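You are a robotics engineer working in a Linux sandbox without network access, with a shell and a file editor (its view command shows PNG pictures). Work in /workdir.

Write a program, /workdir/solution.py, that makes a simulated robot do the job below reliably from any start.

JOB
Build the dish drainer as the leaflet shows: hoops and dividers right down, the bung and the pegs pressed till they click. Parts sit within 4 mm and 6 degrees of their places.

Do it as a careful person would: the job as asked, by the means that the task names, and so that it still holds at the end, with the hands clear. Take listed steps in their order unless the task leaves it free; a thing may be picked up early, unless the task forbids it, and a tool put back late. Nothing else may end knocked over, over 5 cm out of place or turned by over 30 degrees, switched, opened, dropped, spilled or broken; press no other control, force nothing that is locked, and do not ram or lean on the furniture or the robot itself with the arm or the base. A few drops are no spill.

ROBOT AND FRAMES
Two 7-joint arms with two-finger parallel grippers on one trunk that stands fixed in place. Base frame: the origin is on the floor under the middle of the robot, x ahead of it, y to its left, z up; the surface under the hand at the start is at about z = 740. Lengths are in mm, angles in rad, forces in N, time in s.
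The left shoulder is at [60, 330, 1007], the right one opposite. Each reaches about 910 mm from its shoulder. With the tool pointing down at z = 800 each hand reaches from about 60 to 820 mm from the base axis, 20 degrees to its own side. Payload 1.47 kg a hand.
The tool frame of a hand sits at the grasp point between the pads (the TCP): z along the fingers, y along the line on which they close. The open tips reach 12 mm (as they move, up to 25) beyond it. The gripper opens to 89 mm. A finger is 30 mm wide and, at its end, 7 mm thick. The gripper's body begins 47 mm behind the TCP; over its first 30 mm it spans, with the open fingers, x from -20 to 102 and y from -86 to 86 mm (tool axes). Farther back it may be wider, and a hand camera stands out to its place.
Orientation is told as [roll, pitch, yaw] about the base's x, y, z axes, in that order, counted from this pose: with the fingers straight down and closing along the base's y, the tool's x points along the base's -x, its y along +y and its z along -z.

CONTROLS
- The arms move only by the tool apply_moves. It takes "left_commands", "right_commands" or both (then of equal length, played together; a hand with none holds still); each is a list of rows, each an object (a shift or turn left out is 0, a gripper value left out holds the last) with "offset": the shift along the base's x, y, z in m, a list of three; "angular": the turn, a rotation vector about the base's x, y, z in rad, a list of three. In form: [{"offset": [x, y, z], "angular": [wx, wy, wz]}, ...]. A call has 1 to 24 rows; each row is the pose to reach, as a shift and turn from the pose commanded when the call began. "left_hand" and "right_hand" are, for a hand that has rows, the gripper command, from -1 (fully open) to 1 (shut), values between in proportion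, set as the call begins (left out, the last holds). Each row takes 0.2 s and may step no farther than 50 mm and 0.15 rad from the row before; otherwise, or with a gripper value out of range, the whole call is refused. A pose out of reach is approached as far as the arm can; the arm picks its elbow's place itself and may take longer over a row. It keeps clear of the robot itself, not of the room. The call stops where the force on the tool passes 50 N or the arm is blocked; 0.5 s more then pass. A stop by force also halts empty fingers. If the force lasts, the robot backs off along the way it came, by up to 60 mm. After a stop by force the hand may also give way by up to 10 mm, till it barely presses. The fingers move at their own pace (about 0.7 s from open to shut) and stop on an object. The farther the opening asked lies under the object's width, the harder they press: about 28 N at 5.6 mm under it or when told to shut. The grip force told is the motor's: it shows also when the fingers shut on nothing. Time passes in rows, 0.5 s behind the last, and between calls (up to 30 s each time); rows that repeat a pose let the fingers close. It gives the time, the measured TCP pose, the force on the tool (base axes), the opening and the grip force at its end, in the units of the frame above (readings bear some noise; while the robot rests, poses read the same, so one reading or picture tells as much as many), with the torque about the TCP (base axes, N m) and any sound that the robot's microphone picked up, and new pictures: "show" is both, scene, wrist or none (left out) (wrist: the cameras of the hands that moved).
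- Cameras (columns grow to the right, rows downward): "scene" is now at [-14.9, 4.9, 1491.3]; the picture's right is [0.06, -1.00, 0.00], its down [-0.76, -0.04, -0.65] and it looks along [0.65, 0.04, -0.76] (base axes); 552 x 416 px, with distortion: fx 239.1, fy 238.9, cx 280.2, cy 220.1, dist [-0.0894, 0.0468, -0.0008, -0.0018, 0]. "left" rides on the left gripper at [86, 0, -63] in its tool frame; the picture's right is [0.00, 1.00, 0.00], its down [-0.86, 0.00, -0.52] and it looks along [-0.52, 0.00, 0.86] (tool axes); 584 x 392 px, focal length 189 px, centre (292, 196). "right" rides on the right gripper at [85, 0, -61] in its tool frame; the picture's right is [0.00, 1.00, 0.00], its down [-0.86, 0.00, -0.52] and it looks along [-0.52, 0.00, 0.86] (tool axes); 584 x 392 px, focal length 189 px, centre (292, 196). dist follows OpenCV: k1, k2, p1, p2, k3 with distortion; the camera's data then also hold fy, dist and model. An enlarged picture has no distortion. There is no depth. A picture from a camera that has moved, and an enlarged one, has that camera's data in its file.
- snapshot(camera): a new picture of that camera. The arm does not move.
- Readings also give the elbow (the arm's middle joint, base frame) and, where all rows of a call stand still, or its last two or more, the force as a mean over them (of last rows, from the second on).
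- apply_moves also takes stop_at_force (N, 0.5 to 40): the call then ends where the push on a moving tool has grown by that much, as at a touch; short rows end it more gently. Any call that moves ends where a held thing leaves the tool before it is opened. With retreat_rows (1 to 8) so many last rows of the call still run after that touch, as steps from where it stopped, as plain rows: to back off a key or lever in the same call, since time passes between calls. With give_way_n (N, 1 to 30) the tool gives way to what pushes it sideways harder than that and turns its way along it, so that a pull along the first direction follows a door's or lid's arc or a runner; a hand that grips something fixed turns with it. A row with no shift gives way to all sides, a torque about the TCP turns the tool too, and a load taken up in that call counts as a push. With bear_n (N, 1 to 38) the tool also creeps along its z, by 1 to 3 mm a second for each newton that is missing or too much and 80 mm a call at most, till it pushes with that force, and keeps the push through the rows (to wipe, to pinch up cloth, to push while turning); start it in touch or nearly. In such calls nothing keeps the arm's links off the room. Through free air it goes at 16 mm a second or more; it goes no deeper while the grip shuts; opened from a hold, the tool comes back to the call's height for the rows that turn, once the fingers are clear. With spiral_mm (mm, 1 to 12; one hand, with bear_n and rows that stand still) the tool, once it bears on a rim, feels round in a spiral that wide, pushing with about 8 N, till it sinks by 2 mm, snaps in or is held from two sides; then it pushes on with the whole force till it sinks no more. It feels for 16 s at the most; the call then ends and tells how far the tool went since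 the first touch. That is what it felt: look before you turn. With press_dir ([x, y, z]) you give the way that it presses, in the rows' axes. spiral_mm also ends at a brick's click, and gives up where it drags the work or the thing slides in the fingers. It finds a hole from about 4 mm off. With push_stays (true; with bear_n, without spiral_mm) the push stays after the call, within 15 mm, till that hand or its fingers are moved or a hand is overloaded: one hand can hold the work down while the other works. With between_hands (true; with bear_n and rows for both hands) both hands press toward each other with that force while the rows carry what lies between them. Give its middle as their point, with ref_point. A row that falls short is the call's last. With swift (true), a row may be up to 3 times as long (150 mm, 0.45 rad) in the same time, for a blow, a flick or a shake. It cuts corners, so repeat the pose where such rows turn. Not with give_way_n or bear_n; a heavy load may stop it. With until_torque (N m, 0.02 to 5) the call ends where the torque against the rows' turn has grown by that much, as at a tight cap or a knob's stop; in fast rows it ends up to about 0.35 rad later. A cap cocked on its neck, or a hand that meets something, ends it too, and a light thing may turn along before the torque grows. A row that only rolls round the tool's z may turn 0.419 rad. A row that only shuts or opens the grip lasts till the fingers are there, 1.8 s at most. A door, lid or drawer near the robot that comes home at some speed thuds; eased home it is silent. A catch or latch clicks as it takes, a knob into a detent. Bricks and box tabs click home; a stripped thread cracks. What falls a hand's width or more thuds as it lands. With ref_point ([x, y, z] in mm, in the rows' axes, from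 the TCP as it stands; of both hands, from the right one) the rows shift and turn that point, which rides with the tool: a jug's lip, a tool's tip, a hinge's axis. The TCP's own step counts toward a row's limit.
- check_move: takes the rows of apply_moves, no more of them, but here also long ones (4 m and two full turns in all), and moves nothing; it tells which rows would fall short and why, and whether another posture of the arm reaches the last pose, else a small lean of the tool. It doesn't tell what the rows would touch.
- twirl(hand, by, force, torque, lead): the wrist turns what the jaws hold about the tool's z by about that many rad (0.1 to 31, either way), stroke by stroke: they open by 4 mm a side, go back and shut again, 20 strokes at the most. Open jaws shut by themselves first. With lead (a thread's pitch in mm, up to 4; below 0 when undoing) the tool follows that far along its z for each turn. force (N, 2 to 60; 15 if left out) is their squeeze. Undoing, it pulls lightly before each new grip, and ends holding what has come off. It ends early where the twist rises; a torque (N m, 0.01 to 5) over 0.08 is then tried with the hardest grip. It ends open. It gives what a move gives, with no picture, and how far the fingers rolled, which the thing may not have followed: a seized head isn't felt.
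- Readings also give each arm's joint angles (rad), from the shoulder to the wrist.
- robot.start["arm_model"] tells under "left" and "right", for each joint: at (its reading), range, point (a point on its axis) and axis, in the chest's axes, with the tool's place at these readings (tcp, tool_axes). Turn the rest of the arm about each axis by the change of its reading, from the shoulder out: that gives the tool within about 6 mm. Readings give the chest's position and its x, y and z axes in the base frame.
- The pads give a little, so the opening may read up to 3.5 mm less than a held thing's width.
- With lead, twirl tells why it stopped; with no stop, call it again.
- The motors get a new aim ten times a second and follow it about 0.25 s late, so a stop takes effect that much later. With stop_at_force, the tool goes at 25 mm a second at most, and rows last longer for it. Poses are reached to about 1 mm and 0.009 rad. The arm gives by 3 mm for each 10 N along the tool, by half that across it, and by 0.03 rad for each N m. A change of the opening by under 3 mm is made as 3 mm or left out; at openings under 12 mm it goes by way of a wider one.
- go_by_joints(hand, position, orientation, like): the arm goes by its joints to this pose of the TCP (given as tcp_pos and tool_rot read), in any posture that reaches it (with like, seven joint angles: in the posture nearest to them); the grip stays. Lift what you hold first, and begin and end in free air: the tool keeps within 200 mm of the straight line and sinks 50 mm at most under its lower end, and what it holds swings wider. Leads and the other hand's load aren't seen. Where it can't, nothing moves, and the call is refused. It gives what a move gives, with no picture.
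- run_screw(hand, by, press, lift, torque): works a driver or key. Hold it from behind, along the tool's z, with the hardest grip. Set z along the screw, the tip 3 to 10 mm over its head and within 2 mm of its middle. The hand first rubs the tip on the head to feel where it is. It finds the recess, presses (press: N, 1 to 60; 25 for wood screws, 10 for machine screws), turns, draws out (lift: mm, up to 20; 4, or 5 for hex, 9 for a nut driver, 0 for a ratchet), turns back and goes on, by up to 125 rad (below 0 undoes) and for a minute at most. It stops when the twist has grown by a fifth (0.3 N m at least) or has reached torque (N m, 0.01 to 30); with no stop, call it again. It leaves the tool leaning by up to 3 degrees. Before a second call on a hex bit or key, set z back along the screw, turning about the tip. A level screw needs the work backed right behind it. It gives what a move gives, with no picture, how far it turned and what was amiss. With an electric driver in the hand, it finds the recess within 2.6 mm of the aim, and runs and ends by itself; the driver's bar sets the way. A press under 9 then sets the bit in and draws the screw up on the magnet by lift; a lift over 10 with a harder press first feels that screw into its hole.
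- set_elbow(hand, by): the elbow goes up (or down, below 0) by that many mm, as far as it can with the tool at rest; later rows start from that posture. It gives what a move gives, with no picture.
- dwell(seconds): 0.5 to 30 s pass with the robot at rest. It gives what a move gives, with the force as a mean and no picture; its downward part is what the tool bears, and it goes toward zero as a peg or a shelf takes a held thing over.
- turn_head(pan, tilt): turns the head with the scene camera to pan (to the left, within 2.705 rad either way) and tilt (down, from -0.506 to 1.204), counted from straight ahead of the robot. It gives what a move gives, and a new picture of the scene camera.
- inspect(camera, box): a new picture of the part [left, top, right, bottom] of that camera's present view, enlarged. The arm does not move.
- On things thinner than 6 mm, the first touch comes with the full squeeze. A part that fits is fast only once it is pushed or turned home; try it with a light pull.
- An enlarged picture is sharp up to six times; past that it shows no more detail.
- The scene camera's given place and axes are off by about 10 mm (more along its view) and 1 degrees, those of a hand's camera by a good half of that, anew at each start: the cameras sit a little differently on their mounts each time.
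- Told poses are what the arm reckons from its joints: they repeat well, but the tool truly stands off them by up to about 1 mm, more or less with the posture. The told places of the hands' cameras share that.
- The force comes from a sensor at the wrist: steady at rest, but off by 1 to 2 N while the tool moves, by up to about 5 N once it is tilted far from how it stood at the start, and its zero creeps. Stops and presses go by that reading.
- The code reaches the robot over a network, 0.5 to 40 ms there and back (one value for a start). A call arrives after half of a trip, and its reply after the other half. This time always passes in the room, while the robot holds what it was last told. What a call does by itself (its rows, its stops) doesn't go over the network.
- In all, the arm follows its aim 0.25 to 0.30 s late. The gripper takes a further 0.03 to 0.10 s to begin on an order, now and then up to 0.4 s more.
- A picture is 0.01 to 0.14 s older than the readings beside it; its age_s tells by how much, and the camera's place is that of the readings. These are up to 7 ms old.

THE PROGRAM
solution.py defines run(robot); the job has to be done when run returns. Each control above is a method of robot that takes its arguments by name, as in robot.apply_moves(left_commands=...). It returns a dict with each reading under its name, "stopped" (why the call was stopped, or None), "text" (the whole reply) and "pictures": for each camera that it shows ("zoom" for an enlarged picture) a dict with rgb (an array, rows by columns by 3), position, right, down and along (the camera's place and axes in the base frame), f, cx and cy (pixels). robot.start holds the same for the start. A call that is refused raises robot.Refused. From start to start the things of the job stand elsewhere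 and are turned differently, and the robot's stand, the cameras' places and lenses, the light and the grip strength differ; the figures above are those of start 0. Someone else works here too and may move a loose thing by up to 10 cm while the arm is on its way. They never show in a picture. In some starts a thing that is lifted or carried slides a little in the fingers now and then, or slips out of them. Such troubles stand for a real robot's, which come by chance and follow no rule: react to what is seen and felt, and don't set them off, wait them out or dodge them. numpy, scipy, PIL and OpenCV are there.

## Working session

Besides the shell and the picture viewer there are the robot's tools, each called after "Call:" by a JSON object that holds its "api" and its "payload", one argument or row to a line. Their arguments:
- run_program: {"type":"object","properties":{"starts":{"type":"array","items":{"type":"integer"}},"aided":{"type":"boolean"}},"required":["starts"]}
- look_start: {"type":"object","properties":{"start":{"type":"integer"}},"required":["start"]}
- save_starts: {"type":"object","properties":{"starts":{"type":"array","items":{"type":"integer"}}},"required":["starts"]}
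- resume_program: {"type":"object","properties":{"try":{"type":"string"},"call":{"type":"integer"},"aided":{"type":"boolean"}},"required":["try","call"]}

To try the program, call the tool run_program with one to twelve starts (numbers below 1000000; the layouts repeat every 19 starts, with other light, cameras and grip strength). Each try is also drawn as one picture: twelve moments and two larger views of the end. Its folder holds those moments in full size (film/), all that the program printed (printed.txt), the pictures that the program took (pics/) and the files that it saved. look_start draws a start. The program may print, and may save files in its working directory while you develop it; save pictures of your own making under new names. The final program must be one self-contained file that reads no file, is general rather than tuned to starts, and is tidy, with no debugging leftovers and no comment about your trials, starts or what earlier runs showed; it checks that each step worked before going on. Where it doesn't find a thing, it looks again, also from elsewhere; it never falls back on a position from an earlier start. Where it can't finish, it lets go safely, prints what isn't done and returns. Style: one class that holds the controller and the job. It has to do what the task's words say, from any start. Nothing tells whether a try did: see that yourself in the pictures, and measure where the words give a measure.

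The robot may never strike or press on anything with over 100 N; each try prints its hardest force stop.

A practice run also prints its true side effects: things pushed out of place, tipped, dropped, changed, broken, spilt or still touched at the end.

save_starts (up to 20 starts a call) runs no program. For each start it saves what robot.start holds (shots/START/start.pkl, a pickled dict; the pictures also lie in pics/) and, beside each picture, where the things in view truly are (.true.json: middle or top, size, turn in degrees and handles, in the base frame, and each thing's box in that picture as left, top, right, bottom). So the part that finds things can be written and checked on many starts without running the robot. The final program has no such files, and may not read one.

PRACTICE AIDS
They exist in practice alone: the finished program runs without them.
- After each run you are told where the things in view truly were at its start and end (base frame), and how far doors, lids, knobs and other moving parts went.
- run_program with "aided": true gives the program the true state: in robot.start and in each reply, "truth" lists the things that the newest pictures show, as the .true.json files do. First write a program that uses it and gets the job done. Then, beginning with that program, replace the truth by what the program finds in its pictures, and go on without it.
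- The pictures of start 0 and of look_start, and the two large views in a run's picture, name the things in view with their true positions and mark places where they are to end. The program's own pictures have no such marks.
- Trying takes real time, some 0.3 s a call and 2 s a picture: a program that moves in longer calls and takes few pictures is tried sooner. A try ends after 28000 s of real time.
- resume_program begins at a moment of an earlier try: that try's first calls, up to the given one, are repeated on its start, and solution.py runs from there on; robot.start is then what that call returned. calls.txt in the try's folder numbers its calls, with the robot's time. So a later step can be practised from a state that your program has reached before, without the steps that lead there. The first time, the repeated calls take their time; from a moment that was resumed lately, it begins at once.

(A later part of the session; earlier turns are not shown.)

```bash
cd /workdir/dev && cat src/b_vision.py
```

```text
# ---------------------------------------------------------------- pictures

def project(view, points):
    local = apply(inverse(view.pose), points)
    return view.f * local[..., :2] / np.maximum(local[..., 2:], 1.0) + view.centre


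def onto_level(view, pixels, height):
    """Where the rays through pixels meet a level plane."""
    rays = np.c_[(pixels - view.centre) / view.f, np.ones(len(pixels))] @ view.pose[:3, :3].T
    return view.pose[:3, 3] + rays * ((height - view.pose[2, 3]) / np.minimum(rays[:, 2:], -1e-3))


def sample(image, pixels):
    pixels = (pixels - 0.5).astype(np.float32)
    return cv2.remap(image, pixels[..., 0], pixels[..., 1], cv2.INTER_LINEAR, borderMode=cv2.BORDER_REPLICATE)


def in_picture(view, pixels):
    return ((pixels > 3) & (pixels < np.array(view.image.shape[1::-1]) - 3)).all(-1)


def stitch(pictures):
    """Joins enlarged pictures of one camera, given from left to right, into one."""
    f = min(picture["f"] for picture in pictures)
    centres = np.array([(picture["cx"], picture["cy"]) for picture in pictures])
    scales = np.array([[f / picture["f"]] for picture in pictures])
    lows = -centres * scales
    highs = lows + scales * [picture["rgb"].shape[1::-1] for picture in pictures]
    centre = -np.array([lows[0, 0], lows[:, 1].max()])
    size = int(highs[-1, 0] + centre[0]), int(highs[:, 1].min() + centre[1])
    rgb = np.zeros((size[1], size[0], 3), np.uint8)
    for picture, low, (scale,) in zip(pictures, lows + centre, scales):
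        placing = np.c_[scale * np.eye(2), low + (scale - 1) / 2]
        left = max(int(low[0]), 0)
        rgb[:, left:] = cv2.warpAffine(picture["rgb"], placing, size, borderMode=cv2.BORDER_REPLICATE)[:, left:]
    return dict(pictures[0], rgb=rgb, f=f, cx=centre[0], cy=centre[1])


def white_of(rgb):
    """The colour of the bright surfaces in a picture."""
    pixels = cv2.blur(rgb, (3, 3))[::3, ::3].reshape(-1, 3).astype(float)
    brightness = pixels.mean(1)
    low, high = np.percentile(brightness, (85, 97))
    return np.median(pixels[(brightness >= low) & (brightness <= high)], 0)


def likeness(colour, rgb, lenient=False):
    """From 0 to 1, how much white-balanced pixels look like a part of that colour; if lenient, even a pale one."""
    red, green, blue = np.moveaxis(np.log(rgb + 0.02), -1, 0)
    if colour == "teal":
        return ramp(np.minimum(green, blue) - red, 0.05, 0.45)
    if colour == "orange":
        return ramp(red - green, 0.1 if lenient else 0.4, 0.62)
    if colour == "yellow":
        return ramp(green - blue, 0.5, 0.9) * ramp(green - red, -0.6, -0.45)
    return ramp(-rgb.mean(-1), -0.62, -0.42) * ramp(-abs(red - blue + 0.08), -0.42, -0.28)


def outline(view, solids, spacing):
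    """Points on the common outline of convex solids, and the outward normals there in the picture."""
    points, normals, sides = [], [], []
    for solid in solids:
        pixels = project(view, solid)
        order = cv2.convexHull(pixels.astype(np.float32), returnPoints=False)[:, 0]
        following = np.roll(order, -1)
        edges = pixels[following] - pixels[order]
        outward = unit(edges[:, ::-1] * (1, -1))
        lengths = np.r_[0, np.cumsum(norm(edges))]
        along = np.linspace(0, lengths[-1], int(lengths[-1] / spacing) + 4, endpoint=False) + 1e-6
        edge = np.clip(np.searchsorted(lengths, along + lengths[-1] / len(along) / 2) - 1, 0, len(order) - 1)
        share = (along + lengths[-1] / len(along) / 2 - lengths[edge]) / (np.diff(lengths)[edge] + 1e-9)
        points.append(solid[order[edge]] + share[:, None] * (solid[following[edge]] - solid[order[edge]]))
        normals.append(outward[edge])
        sides.append(np.c_[outward, -dot(outward, pixels[order])])
    points, normals = np.concatenate(points), np.concatenate(normals)
    beyond = np.c_[project(view, points) + 0.3 * normals, np.ones(len(points))] @ np.concatenate(sides).T
    firsts = np.cumsum([0] + [len(each) for each in sides[:-1]])
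    bare = (np.maximum.reduceat(beyond, firsts, axis=1) > 0).all(1)
    return points[bare], normals[bare]


def hidden(view, points, colour, others):
    """Which points are covered by other things, or lie in front of one of their own colour."""
    covered = np.zeros(len(points), bool)
    for other in others + view.robot:
        into = inverse(other.pose)
        eye = apply(into, view.pose[:3, 3])
        rays = (apply(into, points) - eye)[:, None] + 1e-9
        margin = 0.0 if other.kind == "base" else 0.8
        low = (other.shape.boxes[:, 0] - margin - eye) / rays
        high = (other.shape.boxes[:, 1] + margin - eye) / rays
        enter, leave = np.minimum(low, high).max(-1), np.maximum(low, high).min(-1)
        alike = other.shape.colour == colour and other.kind != "base"
        covered |= ((enter < leave) & (enter > 0) & (enter < (np.inf if alike else 0.998))).any(1)
    return covered


def sight(view, part, others, reach):
    """Looks for the part's edges within reach (mm) of where its pose puts them."""
    colour = part.shape.colour
    pixels_per_mm = view.f / norm(middle_of(part) - view.pose[:3, 3])
    spacing = max(2.5, 2.0 * pixels_per_mm)
    points, normals = outline(view, [apply(part.pose, solid) for solid in part.shape.solids], spacing)
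    if part.shape.marks and apply(inverse(part.pose), view.pose[:3, 3])[2] > part.shape.height + 10:
        # The edge of an opening counts only where it can't be mistaken for the outline.
        inner, inward = outline(view, [apply(part.pose, mark) for mark in part.shape.marks], spacing)
        apart = norm(project(view, inner)[:, None] - project(view, points)).min(1) > 7 * pixels_per_mm
        points, normals = np.r_[points, inner[apart]], np.r_[normals, inward[apart]]
    pixels = project(view, points)
    shown = in_picture(view, pixels) & ~hidden(view, points, colour, without(others, part))
    seen = Item(view=view, part=part, total=len(points), shown=int(shown.sum()),
                local=np.zeros((0, 3)), normals=np.zeros((0, 2)), edges=np.zeros((0, 2)))
    if not seen.shown:
        return seen
    points, normals, pixels = points[shown], normals[shown], pixels[shown]
    span = max(1.5, reach * pixels_per_mm)
    steps = np.arange(-int(2 * span) - 7, int(2 * span) + 8) / 2
    spots = pixels[:, None] + normals[:, None] * steps[:, None]
    strips = sample(view.image, spots)
    inner, outer = strips[:, :-6], strips[:, 6:]
    if colour == "dark":
        contrast = np.log((outer.mean(-1) + 0.1) / (inner.mean(-1) + 0.1)) / 0.6 * (inner.mean(-1) < 0.75)
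    else:
        contrast = likeness(colour, inner, True) - likeness(colour, outer, True)
    if part.shape.marks:
        # A grey wall may be lighter than a shadow, and a step with a further one behind it is only its rim.
        behind = sample(view.image, spots[:, 6:] + normals[:, None] * 3.0 * pixels_per_mm)
        contrast = np.maximum(contrast * ramp((outer - behind).mean(-1), -0.3, -0.12), -0.7 * contrast)
    slope = norm(strips[:, 4:-2] - strips[:, 2:-4]) ** 2
    steps = steps[3:-3]
    merit = (contrast > 0.3) * np.minimum(contrast, 1) * slope ** 0.25 * np.exp(-(steps / span) ** 2)
    best = merit[:, 4:-4].argmax(1) + 4
    rows = np.arange(len(best))
    around = best[:, None] + np.arange(-3, 4)
    weights = slope[rows[:, None], around] + 1e-9
    offsets = dot(weights, steps[around]) / weights.sum(1)
    found = merit[rows, best] > 0
    seen.local = apply(inverse(part.pose), points[found])
    seen.normals, seen.edges = normals[found], (pixels + normals * offsets[:, None])[found]
    return seen


def misfit(seen):
    """Per edge: its distance from the outline (mm), that distance's noise and gradient, and the outline point."""
    points = apply(seen.part.pose, seen.local)
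    local = apply(inverse(seen.view.pose), points)
    mm_per_pixel = local[:, 2] / seen.view.f
    error = dot(project(seen.view, points) - seen.edges, seen.normals) * mm_per_pixel
    gradient = np.c_[seen.normals, -dot(seen.normals, local[:, :2]) / local[:, 2]] @ seen.view.pose[:3, :3].T
    return error, np.hypot(0.15, 0.3 * mm_per_pixel), gradient, points


def agreeing(seen):
    """How many edges lie on the outline."""
    error, noise = misfit(seen)[:2]
    return int((abs(error) < 0.3 + 2.5 * noise).sum())


def freedom(members, frame, sigma):
    """Lets things or views move together in a frame (None: each in its own), held back by sigma (mm, rad)."""
    return Item(members=members, frame=frame, sigma=np.array(sigma, float), moved=np.zeros(6))


def adjust(sightings, freedoms, slack):
    """Moves what is free so that the outlines meet the edges; errors beyond slack (mm) count less."""
    hold = np.concatenate([each.sigma for each in freedoms]) ** -2.0
    for _ in range(3):
        matrix = np.diag(hold)
        pull = -hold * np.concatenate([each.moved for each in freedoms])
        for seen in sightings:
            error, noise, gradient, points = misfit(seen)
            levers = np.zeros((len(error), len(freedoms), 6))
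            for (k, free), (member, sign) in product(enumerate(freedoms), ((seen.part, 1), (seen.view, -1))):
                if among(member, free.members):
                    frame = member.pose if free.frame is None else free.frame
                    along = gradient @ frame[:3, :3]
                    levers[:, k] = sign * np.c_[along, np.cross(apply(inverse(frame), points), along)]
            levers = levers.reshape(len(error), len(hold))
            weight = 1 / (4 * noise ** 2) / (1 + (error / (slack + noise)) ** 2)
            # Blur makes a whole outline look a little too wide or too narrow; that share is left out.
            swell = np.clip(weight @ error / (weight.sum() + 16), -noise, noise)
            matrix += levers.T @ (levers * weight[:, None])
            pull -= levers.T @ ((error - swell) * weight)
        for free, step in zip(freedoms, np.linalg.solve(matrix, pull).reshape(-1, 6)):
            free.moved += step
            motion = shift(step[:3]) @ turn(step[3:])
            for member in free.members:
                frame = member.pose if free.frame is None else free.frame
                member.pose = frame @ motion @ inverse(frame) @ member.pose


def fit(views, parts, freedoms, others, reach=8.0):
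    """Fits the parts to the views, from coarse to fine, and returns the last sightings."""
    while True:
        sightings = [sight(view, part, parts + without(others, *parts), reach) for view in views for part in parts]
        adjust(sightings, freedoms, reach / 5)
        if reach < 1.0:
            return sightings
        reach *= 0.62


def best_fit(views, parts, freedoms, others, nudges, reach=6.0):
    """Fits anew from each nudge of the first part, and keeps the best fit; the first nudge is preferred."""
    members = [member for free in freedoms for member in free.members]
    start, trials = [member.pose for member in members], []
    for nudge in nudges:
        for member, pose in zip(members, start):
            member.pose = nudge @ pose if member is parts[0] else pose
        for free in freedoms:
            free.moved = np.zeros(6)
        sightings = fit(views, parts, freedoms, others, reach)
        own = [seen for seen in sightings if seen.part is parts[0]]
        merit = sum(agreeing(seen) - 0.6 * seen.shown for seen in own) + 4 * (not trials)
        trials.append((merit, sightings, [member.pose for member in members]))
    _, sightings, poses = max(trials, key=lambda trial: trial[0])
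    for member, pose in zip(members, poses):
        member.pose = pose
    return sightings


def support(sightings, part, view=None):
    """The share of the part's uncovered outline that the pictures bear out; less if little of it shows."""
    own = [seen for seen in sightings if seen.part is part and (view is None or seen.view is view)]
    return sum(map(agreeing, own)) / max(sum(seen.shown for seen in own), 0.15 * max(seen.total for seen in own), 1)


def colour_map(view, kind, known):
    """How much each pixel looks like that kind of thing; one half where a look-alike or the robot is known to be."""
    colour = SHAPES[kind].colour
    if kind == "base":
        grey = view.image.mean(-1) + 0.1
        size = int(30 * view.f / (view.pose[2, 3] - TABLE_LEVEL)) | 1
        result = ramp(cv2.morphologyEx(grey, cv2.MORPH_CLOSE, np.ones((size, size))) / grey, 1.15, 1.5)
    else:
        result = likeness(colour, view.image)
    result = np.ascontiguousarray(result, np.float32)
    for other in [each for each in known if each.shape.colour == colour or each.kind == "leaflet"] + view.robot:
        for solid in other.shape.solids or [corners(bounds) for bounds in other.shape.boxes]:
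            points = apply(other.pose, solid)
            depths = apply(inverse(view.pose), points)[:, 2]
            if depths.min() > 10:
                hull = cv2.convexHull(project(view, points).astype(np.int32))
                cv2.fillConvexPoly(result, hull, 0.5)
                cv2.polylines(result, [hull], True, 0.5, int(np.clip(4 * view.f / depths.mean(), 3, 15)))
    return result


def patches(view, colours, level):
    """Where the patches of a colour map would lie on a level, the largest first."""
    scale = view.f / (view.pose[2, 3] - level)
    solid = cv2.morphologyEx((colours > 0.75).astype(np.uint8), cv2.MORPH_OPEN, np.ones((int(2 * scale) + 1,) * 2))
    _, _, stats, centres = cv2.connectedComponentsWithStats(solid)
    areas = stats[1:, cv2.CC_STAT_AREA] / scale ** 2
    return onto_level(view, centres[1:], level)[np.argsort(-areas)[:(areas > 25).sum()]]


def likely_poses(views, maps, form, centre, count=6):
    """Unlike poses near centre at which a shape lies on its colour in all views, found by trial and refinement."""
    chance = np.random.default_rng(0)
    pairs = np.concatenate([chance.choice(solid, (int(np.ptp(solid, axis=0).max() * 2), 2)) for solid in form.solids])
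    pairs = chance.choice(pairs, 60)
    core = pairs[:, 0] + chance.uniform(0, 1, (60, 1)) * (pairs[:, 1] - pairs[:, 0]) - form.middle
    distances = []
    for view, colours in zip(views, maps):
        shown, possible = (cv2.distanceTransform((colours < level).astype(np.uint8), cv2.DIST_L2, 3)
                           * norm(centre - view.pose[:3, 3]) / view.f for level in (0.6, 0.4))
        distances.append(np.sqrt(1 + np.minimum(shown, possible + 1.5 + shown / 20)).astype(np.float32))

    def costs_of(places, turns):
        points = places[:, None] + core @ Rotation.from_rotvec(turns).as_matrix().transpose(0, 2, 1)
        sunk = np.maximum(TABLE_LEVEL - points[..., 2].min(1), 0)
        return sum(sample(each, project(view, points)).mean(1) for view, each in zip(views, distances)) + sunk / 10

    places = centre + chance.uniform(-1, 1, (2500, 3)) * (60, 60, 30)
    turns = Rotation.random(2500, chance).as_rotvec()
    costs = costs_of(places, turns)
    for step in np.geomspace(16, 0.4, 110):
        new_places = places + chance.normal(0, step, places.shape)
        nudges = Rotation.from_rotvec(chance.normal(0, step / norm(core).max(), turns.shape))
        new_turns = (nudges * Rotation.from_rotvec(turns)).as_rotvec()
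        new_costs = costs_of(new_places, new_turns)
        better = new_costs < costs
        places[better], turns[better], costs[better] = new_places[better], new_turns[better], new_costs[better]
        kept = np.argsort(costs)[:int(0.97 * len(costs))]
        places, turns, costs = places[kept], turns[kept], costs[kept]
    poses = []
    for place, vector in zip(places, turns):
        pose = shift(place) @ turn(vector) @ shift(-form.middle)
        axes = [2] if form.round else [0, 2]
        if not any(norm(apply(other, form.middle) - place) < 6 and abs(dot(other.T, pose.T)[axes]).min() > 0.97
                   for other in poses):
            poses.append(pose)
    return poses[:count]


def search(view, maps, group, attitudes, centre, span, step=2.0):
    """Slides the outline of a group of things, in each attitude, over a level square round centre.

    The group's poses count from its middle. Returns the best score and pose for each attitude.
    """
    traces = []
    for attitude in attitudes:
        marks = []
        for each in group:
            pose = shift(centre) @ attitude @ each.pose
            points, normals = outline(view, [apply(pose, solid) for solid in each.shape.solids], 2 * step * view.f
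                                      / norm(centre - view.pose[:3, 3]))
            scale = view.f / norm(points - view.pose[:3, 3])[:, None]
            pair = [onto_level(view, project(view, points) + mm * scale * normals, centre[2]) for mm in (-2.0, 3.5)]
            marks.append([np.rint((side - centre)[:, :2] / step).astype(int) for side in pair])
        traces.append(marks)
    slide = int(span / step)
    extent = min(max(abs(side).max() for marks in traces for pair in marks for side in pair), 250)
    line = np.arange(-extent - slide, extent + slide + 1) * step
    pixels = project(view, centre + line[:, None, None] * X + line[None, :, None] * Y)
    windows = {}
    for kind, image in maps.items():
        patch = np.where(in_picture(view, pixels), sample(image, pixels), 0.5).astype(np.float32)
        patch = cv2.GaussianBlur(patch, (0, 0), 0.7)
        windows[kind] = np.lib.stride_tricks.sliding_window_view(patch, (2 * slide + 1,) * 2)
    results = []
    for attitude, marks in zip(attitudes, traces):
        scores = 0
        for each, pair in zip(group, marks):
            inside, outside = (windows[each.kind][tuple(np.clip(side + extent, 0, 2 * extent).T)].sum(0)
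                               for side in pair)
            scores = scores + (inside - outside) / sum(len(pair[0]) for pair in marks)
        peaks = (scores == cv2.dilate(scores, np.ones((11, 11)))) & (scores > max(0.15, 0.5 * scores.max()))
        results += [(scores[i, j], shift(centre + np.array([i - slide, j - slide, 0]) * step) @ attitude)
                    for i, j in np.argwhere(peaks)]
    return sorted(results, key=lambda result: -result[0])
```

```bash
cd /workdir/dev && sed -n 1,480p src/c_job.py
```

```text
# ---------------------------------------------------------------- the job

def pinch(point, width, along=None, across=None, spread=0.0):
    """A place to take a part by: the pads close across it, or else any way round the line along it.

    spread: how far to either side of the point they find a hold on that line.
    """
    return Item(point=np.array(point, float), width=width, along=along, across=across, spread=spread)


def rod(point, width, along=Z, across=None):
    return pinch(point, width, along, across, 15.0)


def handling(top, depth, floor, lift, engaged, entry, hover, clicks=False):
    """How an upright part is handled, in mm.

    top: its pinch; depth: that pinch's place along the fingers; floor: the height that they must stay above.
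    lift: the rise that frees the part from its stand. engaged, entry, hover: heights over its seat at which
    it is safely in, at which it is just clear, and from which the seat can be seen.
    """
    return Item(pinch=top, width=top.width, depth=depth, floor=floor, lift=lift, engaged=engaged, entry=entry,
                hover=hover, clicks=clicks)


HANDLING = {
    "bung": handling(pinch(24 * Z, 16, Z), 12, 15.5, 36, 7.5, 13, 32, clicks=True),
    "hoop": handling(pinch(92.3 * Z, 11.8, Y), 12, 60, 40, 6, 19, 36),
    "caddy": handling(pinch(66 * Z, 54.4, across=X), 10, 40, 45, 6, 16, 26),
    "divider": handling(pinch(88 * Z, 4, across=X), 16, 79, 36, 30, 79, 88),
    "peg": handling(pinch(88 * Z, 14.8, Z), 6, 50, 52, 7.5, 15, 40, clicks=True),
}
# Where a part can be taken when it lies anyhow.
PINCHES = {
    "bung": [pinch(12 * Z, 30, Z)],
    "hoop": [rod((0, y, z), 11.8) for y in (-45, 45) for z in (22, 36, 52)] + [rod(92.3 * Z, 11.8, Y)],
    "caddy": [pinch((0, y, z), 54.4, across=X) for y, z in ((0, 10), (0, 70), (-42, 30), (42, 30))]
    + [pinch((x, 0, 40), 80, across=Z) for x in (-20, 20)],
    "divider": [rod(z * Z, 47, across=Y) for z in (20, 38, 56)]
    + [pinch((0, y, z), 4, across=X) for y, z in ((0, 4), (0, 92), (-20, 25), (20, 25), (-20, 60), (20, 60))],
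    "peg": [rod(z * Z, 14.8) for z in (38, 50, 62, 88)] + [pinch(5 * Z, 19.4, Z)],
}
# What points up when a part rests on a table, the most useful way first.
RESTS = {"bung": [Z, unit(X + 0.65 * Z), unit(X - 0.5 * Z)], "hoop": [X], "caddy": [Z, Y, X], "divider": [X],
         "peg": [Z, X]}
TILTS = np.radians([0, 8, 15, -15, 22, 30, -30, 37, 44, -44])
STEEPEST = np.radians(50)
ATTITUDES = np.array([turn(vector) for vector in Rotation.random(2000, np.random.default_rng(0)).as_rotvec()])
CAMERA_MOUNT = shift(86, 0, -63) @ turn(-Y * 0.544) @ turn(Z * np.pi / 2)
WORK_MIDDLE = np.array([630.0, 40.0, 770.0])
SETBACKS = 12
STILL = {"offset": [0.0, 0.0, 0.0]}


def seats():
    """The places to fill, in the leaflet's order; those of the dividers count from the caddy."""
    places = [("bung", shift(DRAIN_PLACE, -10))] + [("hoop", shift(place, -16)) for place in HOOP_PLACES]
    places += [("caddy", shift(100, 42, 0))] + [("divider", shift(0, y, 4) @ turn(Z * np.pi / 2)) for y in (-17, 17)]
    places += [("peg", shift(place, 0)) for place in PEG_PLACES]
    return [Item(kind=kind, local=local, part=None) for kind, local in places]


def grasp_pose(kind, tilt):
    """The tool in the part's frame, closing across the part and leaning about the closing line."""
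    way = HANDLING[kind]
    room = (way.pinch.point[2] - way.floor - 15 * abs(np.sin(tilt))) / np.cos(tilt)
    return tool_pose(way.pinch.point, np.pi / 2, tilt) @ shift(-Z * max(way.depth, finger_reach(way.width) - room))


def approaches(part, hold):
    """Attitudes of the tool, in the part's frame, in which it can come down on a pinch."""
    down = -part.pose[2, :3]
    if hold.across is None:
        level = unit(np.cross(hold.along, down + 1e-3 * X))
        closings = [apply(turn(hold.along * roll), level) for roll in np.arange(-5, 6) * 0.28]
    else:
        closings = [hold.across]
    attitudes = [frame_of(closing, unit(down - closing * (closing @ down))) @ turn(Y * tilt)
                 for closing in closings if abs(closing @ down) < np.sin(STEEPEST)
                 for tilt in np.radians([0, -14, 14, -28, 28, -38, 38, -46, 46])]
    return [attitude for attitude in attitudes if slant(part.pose @ attitude) < STEEPEST]


def grasp_at(hold, attitude, overlap):
    """The tool in the part's frame, so deep that the pads reach overlap (mm) beyond a pinch."""
    askew = abs(attitude[:3, 2] @ hold.along) if hold.spread else 0.0
    bite = (overlap - hold.spread * askew) / max(np.sqrt(1 - askew ** 2), 0.7)
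    return shift(hold.point) @ attitude @ shift(Z * (bite - finger_reach(hold.width)))


def reach_costs(hand, poses, rise, margin=0.0):
    """How hard it is for the arm to come down on each of the tool poses from rise above; infinite if it can't."""
    low, low_ease = joint_angles(hand, poses)
    high, high_ease = joint_angles(hand, [shift(Z * rise) @ pose for pose in poses])
    costs = 30 * np.maximum(0, 1.1 - np.minimum(low[:, 3], high[:, 3])) + 4 * np.maximum(0, abs(low[:, 6]) - 2)
    return np.where(np.minimum(low_ease, high_ease) < margin, np.inf, costs)


def end_costs(hand, poses, rise, gap, points, floor, strict=True):
    """The reach costs, and those of coming close to any of the points or below a floor."""
    costs = reach_costs(hand, poses, rise, 0.0 if strict else -0.12)
    boxes = gripper_boxes(gap)
    points = points[norm(points[:, :2] - poses[0][:2, 3]) < 330]
    for k in np.flatnonzero(np.isfinite(costs)):
        room = min(clearance(shift(Z * rise * share) @ poses[k], boxes, points) for share in (0, 0.4, 1))
        free = lowest(poses[k], boxes) > floor and (room > 2 or not strict)
        costs[k] += 60 / max(room, 0.1) if free else np.inf
    return costs


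def like_turns(kind):
    """Turns about its own axis that leave a part as it is."""
    count = 24 if SHAPES[kind].round else 2
    return [turn(Z * 2 * np.pi * k / count) for k in range(count)]


def nearest_seating(seat, part):
    """The seat's pose, turned about its axis as near to the part's own turn as its shape allows."""
    local = inverse(seat) @ part.pose
    angle = np.arctan2(local[1, 0] - local[0, 1], local[0, 0] + local[1, 1])
    return seat @ turn(Z * (angle if part.shape.round else np.pi * np.round(angle / np.pi)))


def seated_freedom(part):
    """The caddy can only slide in its pocket; any other part may also lean or stand proud."""
    sigma = (1.5, 1.5, 0.02, 1e-4, 1e-4, 0.02) if part.kind == "caddy" else (1, 1, 4, 0.03, 0.03, 0.03)
    return freedom([part], part.pose, sigma)


def squared_up(hold, in_hand):
    """A part's pose in the hand once the pads have closed on a pinch and drawn it into line."""
    point = apply(in_hand, hold.point)
    axis = in_hand[:3, :3] @ (hold.along if hold.across is None else hold.across)
    change = swing(axis, unit(axis * (1, 0, 1)) if hold.across is None else Y * np.sign(axis[1]))
    return shift(point * (1, 0, 1)) @ turn(change) @ shift(-point) @ in_hand


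def resting_freedom(part):
    """A part in its stand may lean a little; any other may lie on an edge or on something."""
    if part.kind in ("hoop", "divider", "peg") and not part.stray:
        return freedom([part], part.pose, (8, 8, 0.4, 0.008, 0.04 if part.kind == "hoop" else 0.015, 0.1))
    return freedom([part], shift(middle_of(part)), (8, 8, 1.5 if part.stray else 3, 0.05, 0.05, 0.2))


def stand_under(part):
    """The stand that an upright hoop or divider comes in, as a list of one or none."""
    upright = shift(part.pose[:3, 3]) @ turn(Z * np.arctan2(part.pose[1, 0], part.pose[0, 0]))
    return [thing(stand, upright) for kind, stand in (("hoop", "rack"), ("divider", "holder")) if kind == part.kind]


def within_reach(hand, pose):
    """The pose, drawn in toward the shoulder as far as the arm needs."""
    inward = unit((shoulder(hand) - pose[:3, 3]) * (1, 1, 0))
    options = [shift(inward * distance) @ pose for distance in range(0, 300, 6)]
    return options[int(np.argmax(joint_angles(hand, options)[1] > 0))]


def raised(hand, pose, level):
    return pose if pose[2, 3] > level - 1 else within_reach(hand, shift(Z * (level - pose[2, 3])) @ pose)


def aloft(hand, pose):
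    return raised(hand, pose, TABLE_LEVEL + 250)


def parking_pose(hand):
    return tool_pose((220, 385 * SIDE[hand], 1110), 0.0)


class DrainerJob:
    """Moves the arms, keeps track of the kit and builds the drainer. A step that fails raises RuntimeError."""

    def __init__(self, robot):
        self.robot = robot
        self.reading = robot.start
        self.cameras = dict(robot.start["pictures"])
        self.mounts = {"left": CAMERA_MOUNT, "right": CAMERA_MOUNT, "scene": np.eye(4)}
        self.tints = {}
        self.base = None
        self.seats = seats()
        self.loose = []
        self.fixtures = []
        self.ground = []
        self.last_seen = {}
        self.failed_grasps = []
        self.held = None
        self.clicked = False
        self.calibrated = False

    # ------------------------------------------------------------ state

    def tool(self, hand):
        pose = shift(self.reading[f"{hand}_tcp_pos"])
        pose[:3, :3] = Rotation.from_euler("xyz", self.reading[f"{hand}_tool_rot"]).as_matrix()
        return pose @ DOWN

    def gap(self, hand):
        return self.reading[f"{hand}_finger_gap"]

    def force(self, hand):
        return np.array(self.reading[f"{hand}_wrist_force"])

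    def fitted(self, *kinds):
        return [seat.part for seat in self.seats if seat.part and (seat.kind in kinds or not kinds)]

    def open_seats(self, kind):
        return [seat for seat in self.seats if seat.kind == kind and not seat.part]

    def seat_pose(self, seat):
        carrier = self.fitted("caddy")[0] if seat.kind == "divider" else self.base
        return carrier.pose @ seat.local

    def things(self):
        return [self.base] + self.fitted() + self.loose + self.fixtures

    def missing(self, kind):
        at_hand = self.loose + ([self.held.part] if self.held else [])
        return len(self.open_seats(kind)) - sum(part.kind == kind for part in at_hand)

    def forget(self, part):
        self.loose = without(self.loose, part)
        self.last_seen[part.kind] = middle_of(part)

    def board_level(self):
        return self.base.pose[2, 3] - BASE_HEIGHT

    def free_spot(self, *left_out):
        """A place on the bare table between the robot and the board."""
        spots = [apply(self.ground[0].pose, np.array([-270.0, y, 0.0])) for y in range(-300, 301, 30)]
        points = bulk_of(without(self.things(), *left_out))
        return min(spots, key=lambda spot: abs(spot[1]) + 20 * max(0, 95 - norm(points - spot).min()))

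    # ------------------------------------------------------------ motion

    def command(self, hand, rows, **options):
        self.reading = self.robot.apply_moves(**{f"{hand}_commands": rows}, **options)
        self.clicked |= "snap" in str(self.reading.get("heard"))
        held = self.held
        if held and held.hand == hand:
            held.part.pose = self.tool(hand) @ held.in_hand
            if self.gap(hand) < held.pinch.width - 3.4:
                self.held = None
                self.forget(held.part)
                raise RuntimeError(f"the {held.part.kind} slipped out of the fingers")
        return self.reading["stopped"]

    def follow(self, hand, poses, **options):
        """Sends the tool through poses, counted from where it truly is. Returns why it stopped, if it did."""
        for first in range(0, len(poses), 24):
            start = self.tool(hand)
            rows = [{"offset": ((pose[:3, 3] - start[:3, 3]) / 1000).tolist(),
                     "angular": turn_between(start, pose).tolist()} for pose in poses[first:first + 24]]
            stopped = self.command(hand, rows, **options)
            if stopped:
                return stopped
        return None

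    def move(self, hand, pose):
        """A short straight move through free air."""
        stopped = self.follow(hand, glide(hand, self.tool(hand), pose))
        if stopped:
            raise RuntimeError(f"the {hand} hand was stopped: {stopped}")

    def feel(self, hand, pose, force):
        """A slow straight move that ends at a touch. Returns the way left."""
        start = self.tool(hand)
        rows = int(norm(pose[:3, 3] - start[:3, 3]) / 5) + 1
        change, swivel = pose[:3, 3] - start[:3, 3], turn_between(start, pose)
        rows = min(rows, 24)
        self.follow(hand, [shift(start[:3, 3] + change * share) @ turn(swivel * share) @ shift(-start[:3, 3]) @ start
                           for share in np.arange(1, rows + 1) / rows], stop_at_force=force)
        return norm(pose[:3, 3] - self.tool(hand)[:3, 3])

    def fingers(self, hand, gap):
        if abs(self.gap(hand) - gap) > 2:
            self.command(hand, [STILL], **{f"{hand}_hand": float(np.clip(1 - 2 * gap / 89, -1, 1))})

    def route(self, hand, end):
        """Rows that rise as far as needed, cross over and come down at the end pose."""
        start, points = self.tool(hand), bulk_of(self.things()) if self.base else np.zeros((0, 3))
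        bodies = [(np.eye(4), gripper_boxes(self.gap(hand)))]
        if self.held and self.held.hand == hand:
            bodies.append((self.held.in_hand, self.held.part.shape.boxes))

        def room(poses):
            return min(min(clearance(pose @ local, boxes, points), lowest(pose @ local, boxes) - TABLE_LEVEL - 12)
                       for pose in poses for local, boxes in bodies)

        near_ends = min(4.0, room([start, end]) - 1)
        for level in min(start[2, 3], end[2, 3]) + np.arange(0, 300, 15):
            high = [raised(hand, pose, level) for pose in (start, end)]
            across = glide(hand, *high)
            up = [] if high[0] is start else glide(hand, start, high[0]) + high[:1]
            down = [] if high[1] is end else high[1:] + glide(hand, high[1], end)
            if room(high + across) >= 18 and room([start] + up + down) >= near_ends:
                return up + across + down
        raise RuntimeError(f"the {hand} hand has no free way")

    def travel(self, hand, end):
        start = self.tool(hand)
        if norm(end[:3, 3] - start[:3, 3]) > 3 or norm(turn_between(start, end)) > 0.03:
            stopped = self.follow(hand, self.route(hand, end) + [end, end])
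            if stopped:
                raise RuntimeError(f"the {hand} hand was stopped: {stopped}")

    def parked(self, hand):
        return norm(self.tool(hand)[:3, 3] - parking_pose(hand)[:3, 3]) < 10

    def swing_over(self, hand, end):
        """Takes an empty hand high over a pose by its joints, into the elbow-up posture that the plans count on."""
        self.travel(hand, aloft(hand, self.tool(hand)))
        pose = aloft(hand, end)
        try:
            self.reading = self.robot.go_by_joints(
                hand=hand, position=pose[:3, 3].tolist(), like=joint_angles(hand, pose)[0][0].tolist(),
                orientation=Rotation.from_matrix((pose @ DOWN)[:3, :3]).as_euler("xyz").tolist())
        except self.robot.Refused:
            self.travel(hand, pose)

    def approach(self, hand, end):
        """Brings an empty hand to a pose over the kit, with the other one out of the way."""
        self.park(*(other for other in SIDE if other != hand))
        if self.parked(hand) or abs(self.reading[f"{hand}_joint angles"][2]) > 1.0:
            self.swing_over(hand, end)
        self.travel(hand, end)

    def park(self, *hands):
        for hand in hands:
            if self.parked(hand):
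                continue
            if self.held and self.held.hand == hand:
                attitude = shift(-self.tool(hand)[:3, 3]) @ self.tool(hand)
                self.travel(hand, shift(parking_pose(hand)[:3, 3]) @ attitude)
            else:
                self.swing_over(hand, parking_pose(hand))

    # ------------------------------------------------------------ looking

    def camera_pose(self, camera, picture):
        if camera in SIDE:
            return self.tool(camera) @ self.mounts[camera]
        pose = shift(picture["position"])
        pose[:3, :3] = Rotation.from_matrix(np.c_[picture["right"], picture["down"], picture["along"]]).as_matrix()
        return pose @ self.mounts[camera]

    def view_of(self, camera, picture):
        white = white_of(picture["rgb"])
        tint = self.tints.setdefault(camera, white / white.mean())
        robot = []
        for hand in SIDE:
            tool, elbow = self.tool(hand), np.array(self.reading[f"{hand}_elbow"])
            forearm = apply(tool, -247 * Z) - elbow
            for pose, colour, boxes in ((tool, "dark", gripper_boxes(self.gap(hand))),
                                        (shift(elbow) @ turn(swing(Z, forearm)), None,
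                                         box(50, 50, (0, norm(forearm)))[None])):
                robot.append(Item(kind="robot", pose=pose, shape=Item(colour=colour, solids=[], boxes=boxes)))
        return Item(camera=camera, pose=self.camera_pose(camera, picture), f=picture["f"], robot=robot,
                    centre=np.array([picture["cx"], picture["cy"]]),
                    image=(picture["rgb"] / (tint * white.mean())).astype(np.float32))

    def pixels_of(self, camera, points):
        """Where points lie in a camera's whole picture, and that picture's size."""
        whole = self.cameras[camera]
        frame = Item(pose=self.camera_pose(camera, whole), f=whole["f"], centre=np.array([whole["cx"], whole["cy"]]))
        return project(frame, points), np.array(whole["rgb"].shape[1::-1])

    def enlarge(self, camera, middle, half, size):
        half = np.minimum(half, size / 2)
        middle = np.clip(middle, half, size - half)
        bounds = np.rint(np.r_[middle - half, middle + half]).astype(int).tolist()
        return self.robot.inspect(camera=camera, box=bounds)["pictures"]["zoom"]

    def look(self, camera, points, margin=15.0):
        """An enlarged view that just holds the points, with a margin (mm)."""
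        pixels, size = self.pixels_of(camera, (points[:, None] + margin * np.r_[np.eye(3), -np.eye(3)]).reshape(-1, 3))
        low, high = np.clip(pixels.min(0), 0, size), np.clip(pixels.max(0), 0, size)
        half = size * max(((high - low) / size).max(), 1 / 6) / 2
        return self.view_of(camera, self.enlarge(camera, (low + high) / 2, half, size))

    def look_from(self, hand, place, heading, tilt, points):
        """A hand camera's view of points; the heading counts from the way that the arm reaches out."""
        out = place - shoulder(hand)
        self.approach(hand, within_reach(hand, tool_pose(place, np.arctan2(out[1], out[0]) + heading, tilt)))
        return self.look(hand, points, 10.0)

    def overview(self):
        """The whole work area, joined from three enlarged pictures of the scene camera."""
        middle, size = self.pixels_of("scene", WORK_MIDDLE)
        half = self.cameras["scene"]["f"] * 0.26 * size / size[1]
        tiles = [self.enlarge("scene", middle + (k * 1.2 * half[0], 0), half, size) for k in (-1, 0, 1)]
        return self.view_of("scene", stitch(tiles))

    # ------------------------------------------------------------ the base

    def base_points(self):
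        return apply(self.base.pose, corners(box(130, 95, (0, 12))))

    def base_freedom(self, play):
        return freedom([self.base] + self.fitted(), self.base.pose, (play, play, 0.2, 0.001, 0.001, play / 120))

    def base_marks(self):
        """What sits tight on the base and so tells its place."""
        return [self.base] + self.fitted("bung", "peg")

    def search_base(self, view, centres, span, turns):
        """Sets the base, with all that is on it, where the view shows it best."""
        riders = [self.base] + self.fitted()
        group = [thing(each.kind, inverse(self.base.pose) @ each.pose) for each in riders]
        maps = {each.kind: colour_map(view, each.kind, []) for each in group}
        attitude = shift(-self.base.pose[:3, 3]) @ self.base.pose
        attitudes = [turn(Z * angle) @ attitude for angle in turns]
        found = [result for centre in centres for result in search(view, maps, group, attitudes, centre, span, 3.0)[:1]]
        if not found:
            return False
        pose = max(found, key=lambda result: result[0])[1]
        for rider, each in zip(riders, group):
            rider.pose = pose @ each.pose
        return True

    def base_in_place(self, view, reach=5.0, least=40):
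        """Corrects the base's pose by a little; false, and no change, unless enough edges bear it out."""
        riders = [self.base] + self.fitted()
        poses = [each.pose for each in riders]
        sightings = fit([view], self.base_marks(), [self.base_freedom(3.0)], self.things(), reach)
        if sum(map(agreeing, sightings)) >= 0.55 * max(sum(seen.shown for seen in sightings), least):
            return True
        for rider, pose in zip(riders, poses):
            rider.pose = pose
        return False

    def find_base(self, view):
        if self.base is None:
            self.base = thing("base", shift(WORK_MIDDLE[:2], TABLE_LEVEL + BOARD_HEIGHT + BASE_HEIGHT))
        elif self.base_in_place(view):
            return
        last = self.base.pose[:3, 3].copy()
        if self.fitted():
            centres = [last + (x, y, 0) for x, y in product((-60, 60), repeat=2)]
            found = self.search_base(view, centres, 66, np.radians(np.arange(-45, 46, 3)))
        else:
            found = self.search_base(view, [last], 260, np.radians(np.arange(0, 360, 3)))
        if not (found and self.base_in_place(view, 8.0)):
            raise RuntimeError("the base is not to be seen")

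    def calibrate(self):
        """Finds how the cameras truly sit, from views of the base's holes and studs."""
        sightings, freedoms = [], []
        for camera in ("left", "right", "scene"):
            views = []
            for view in self.calibration_views(camera):
                reckoned = self.base.pose
                self.search_base(view, [reckoned[:3, 3]], 48, np.radians([-4, -2, 0, 2, 4]))
                loosely = freedom([self.base], self.base.pose, (10, 10, 10, 0.01, 0.01, 0.05))
                seen = fit([view], [self.base], [loosely], [])[0]
                self.trace("calib", [seen])  # DEV
                if support([seen], self.base) > 0.6:
                    sightings.append(seen)
                    views.append(view)
                self.base.pose = reckoned
            if len(views) < (3 if camera in SIDE else 1):
                raise RuntimeError(f"the {camera} camera doesn't see the base well")
            sigma = (6, 6, 6, 0.012, 0.012, 0.012) if camera in SIDE else (10, 10, 15, 0.02, 0.02, 0.02)
            freedoms.append(freedom(views, None, sigma))
        plays = [freedom([seen.view], None, (0.5, 0.5, 0.5, 0.002, 0.002, 0.002)) for seen in sightings]
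        all_free = freedoms + plays + [freedom([self.base], self.base.pose, (30, 30, 3, 0.001, 0.001, 0.05))]
        for slack in (30.0, 3.0, 1.0):
            adjust(sightings, all_free, slack)
        print("plays", [round(float(norm(free.moved[:3])), 1) for free in plays])  # DEV
        if max(norm(free.moved[:3]) for free in plays) > 3.0:
            raise RuntimeError("the views of the base don't agree")
        for free in freedoms:
            camera = free.members[0].camera
            self.mounts[camera] = self.mounts[camera] @ shift(free.moved[:3]) @ turn(free.moved[3:])
        self.calibrated = True

    def calibration_views(self, camera):
        if camera not in SIDE:
            return [self.look(camera, self.base_points(), 25.0)]
        middle = self.base.pose[:3, 3]
        middle = middle - 40 * unit((middle - shoulder(camera)) * (1, 1, 0))
```

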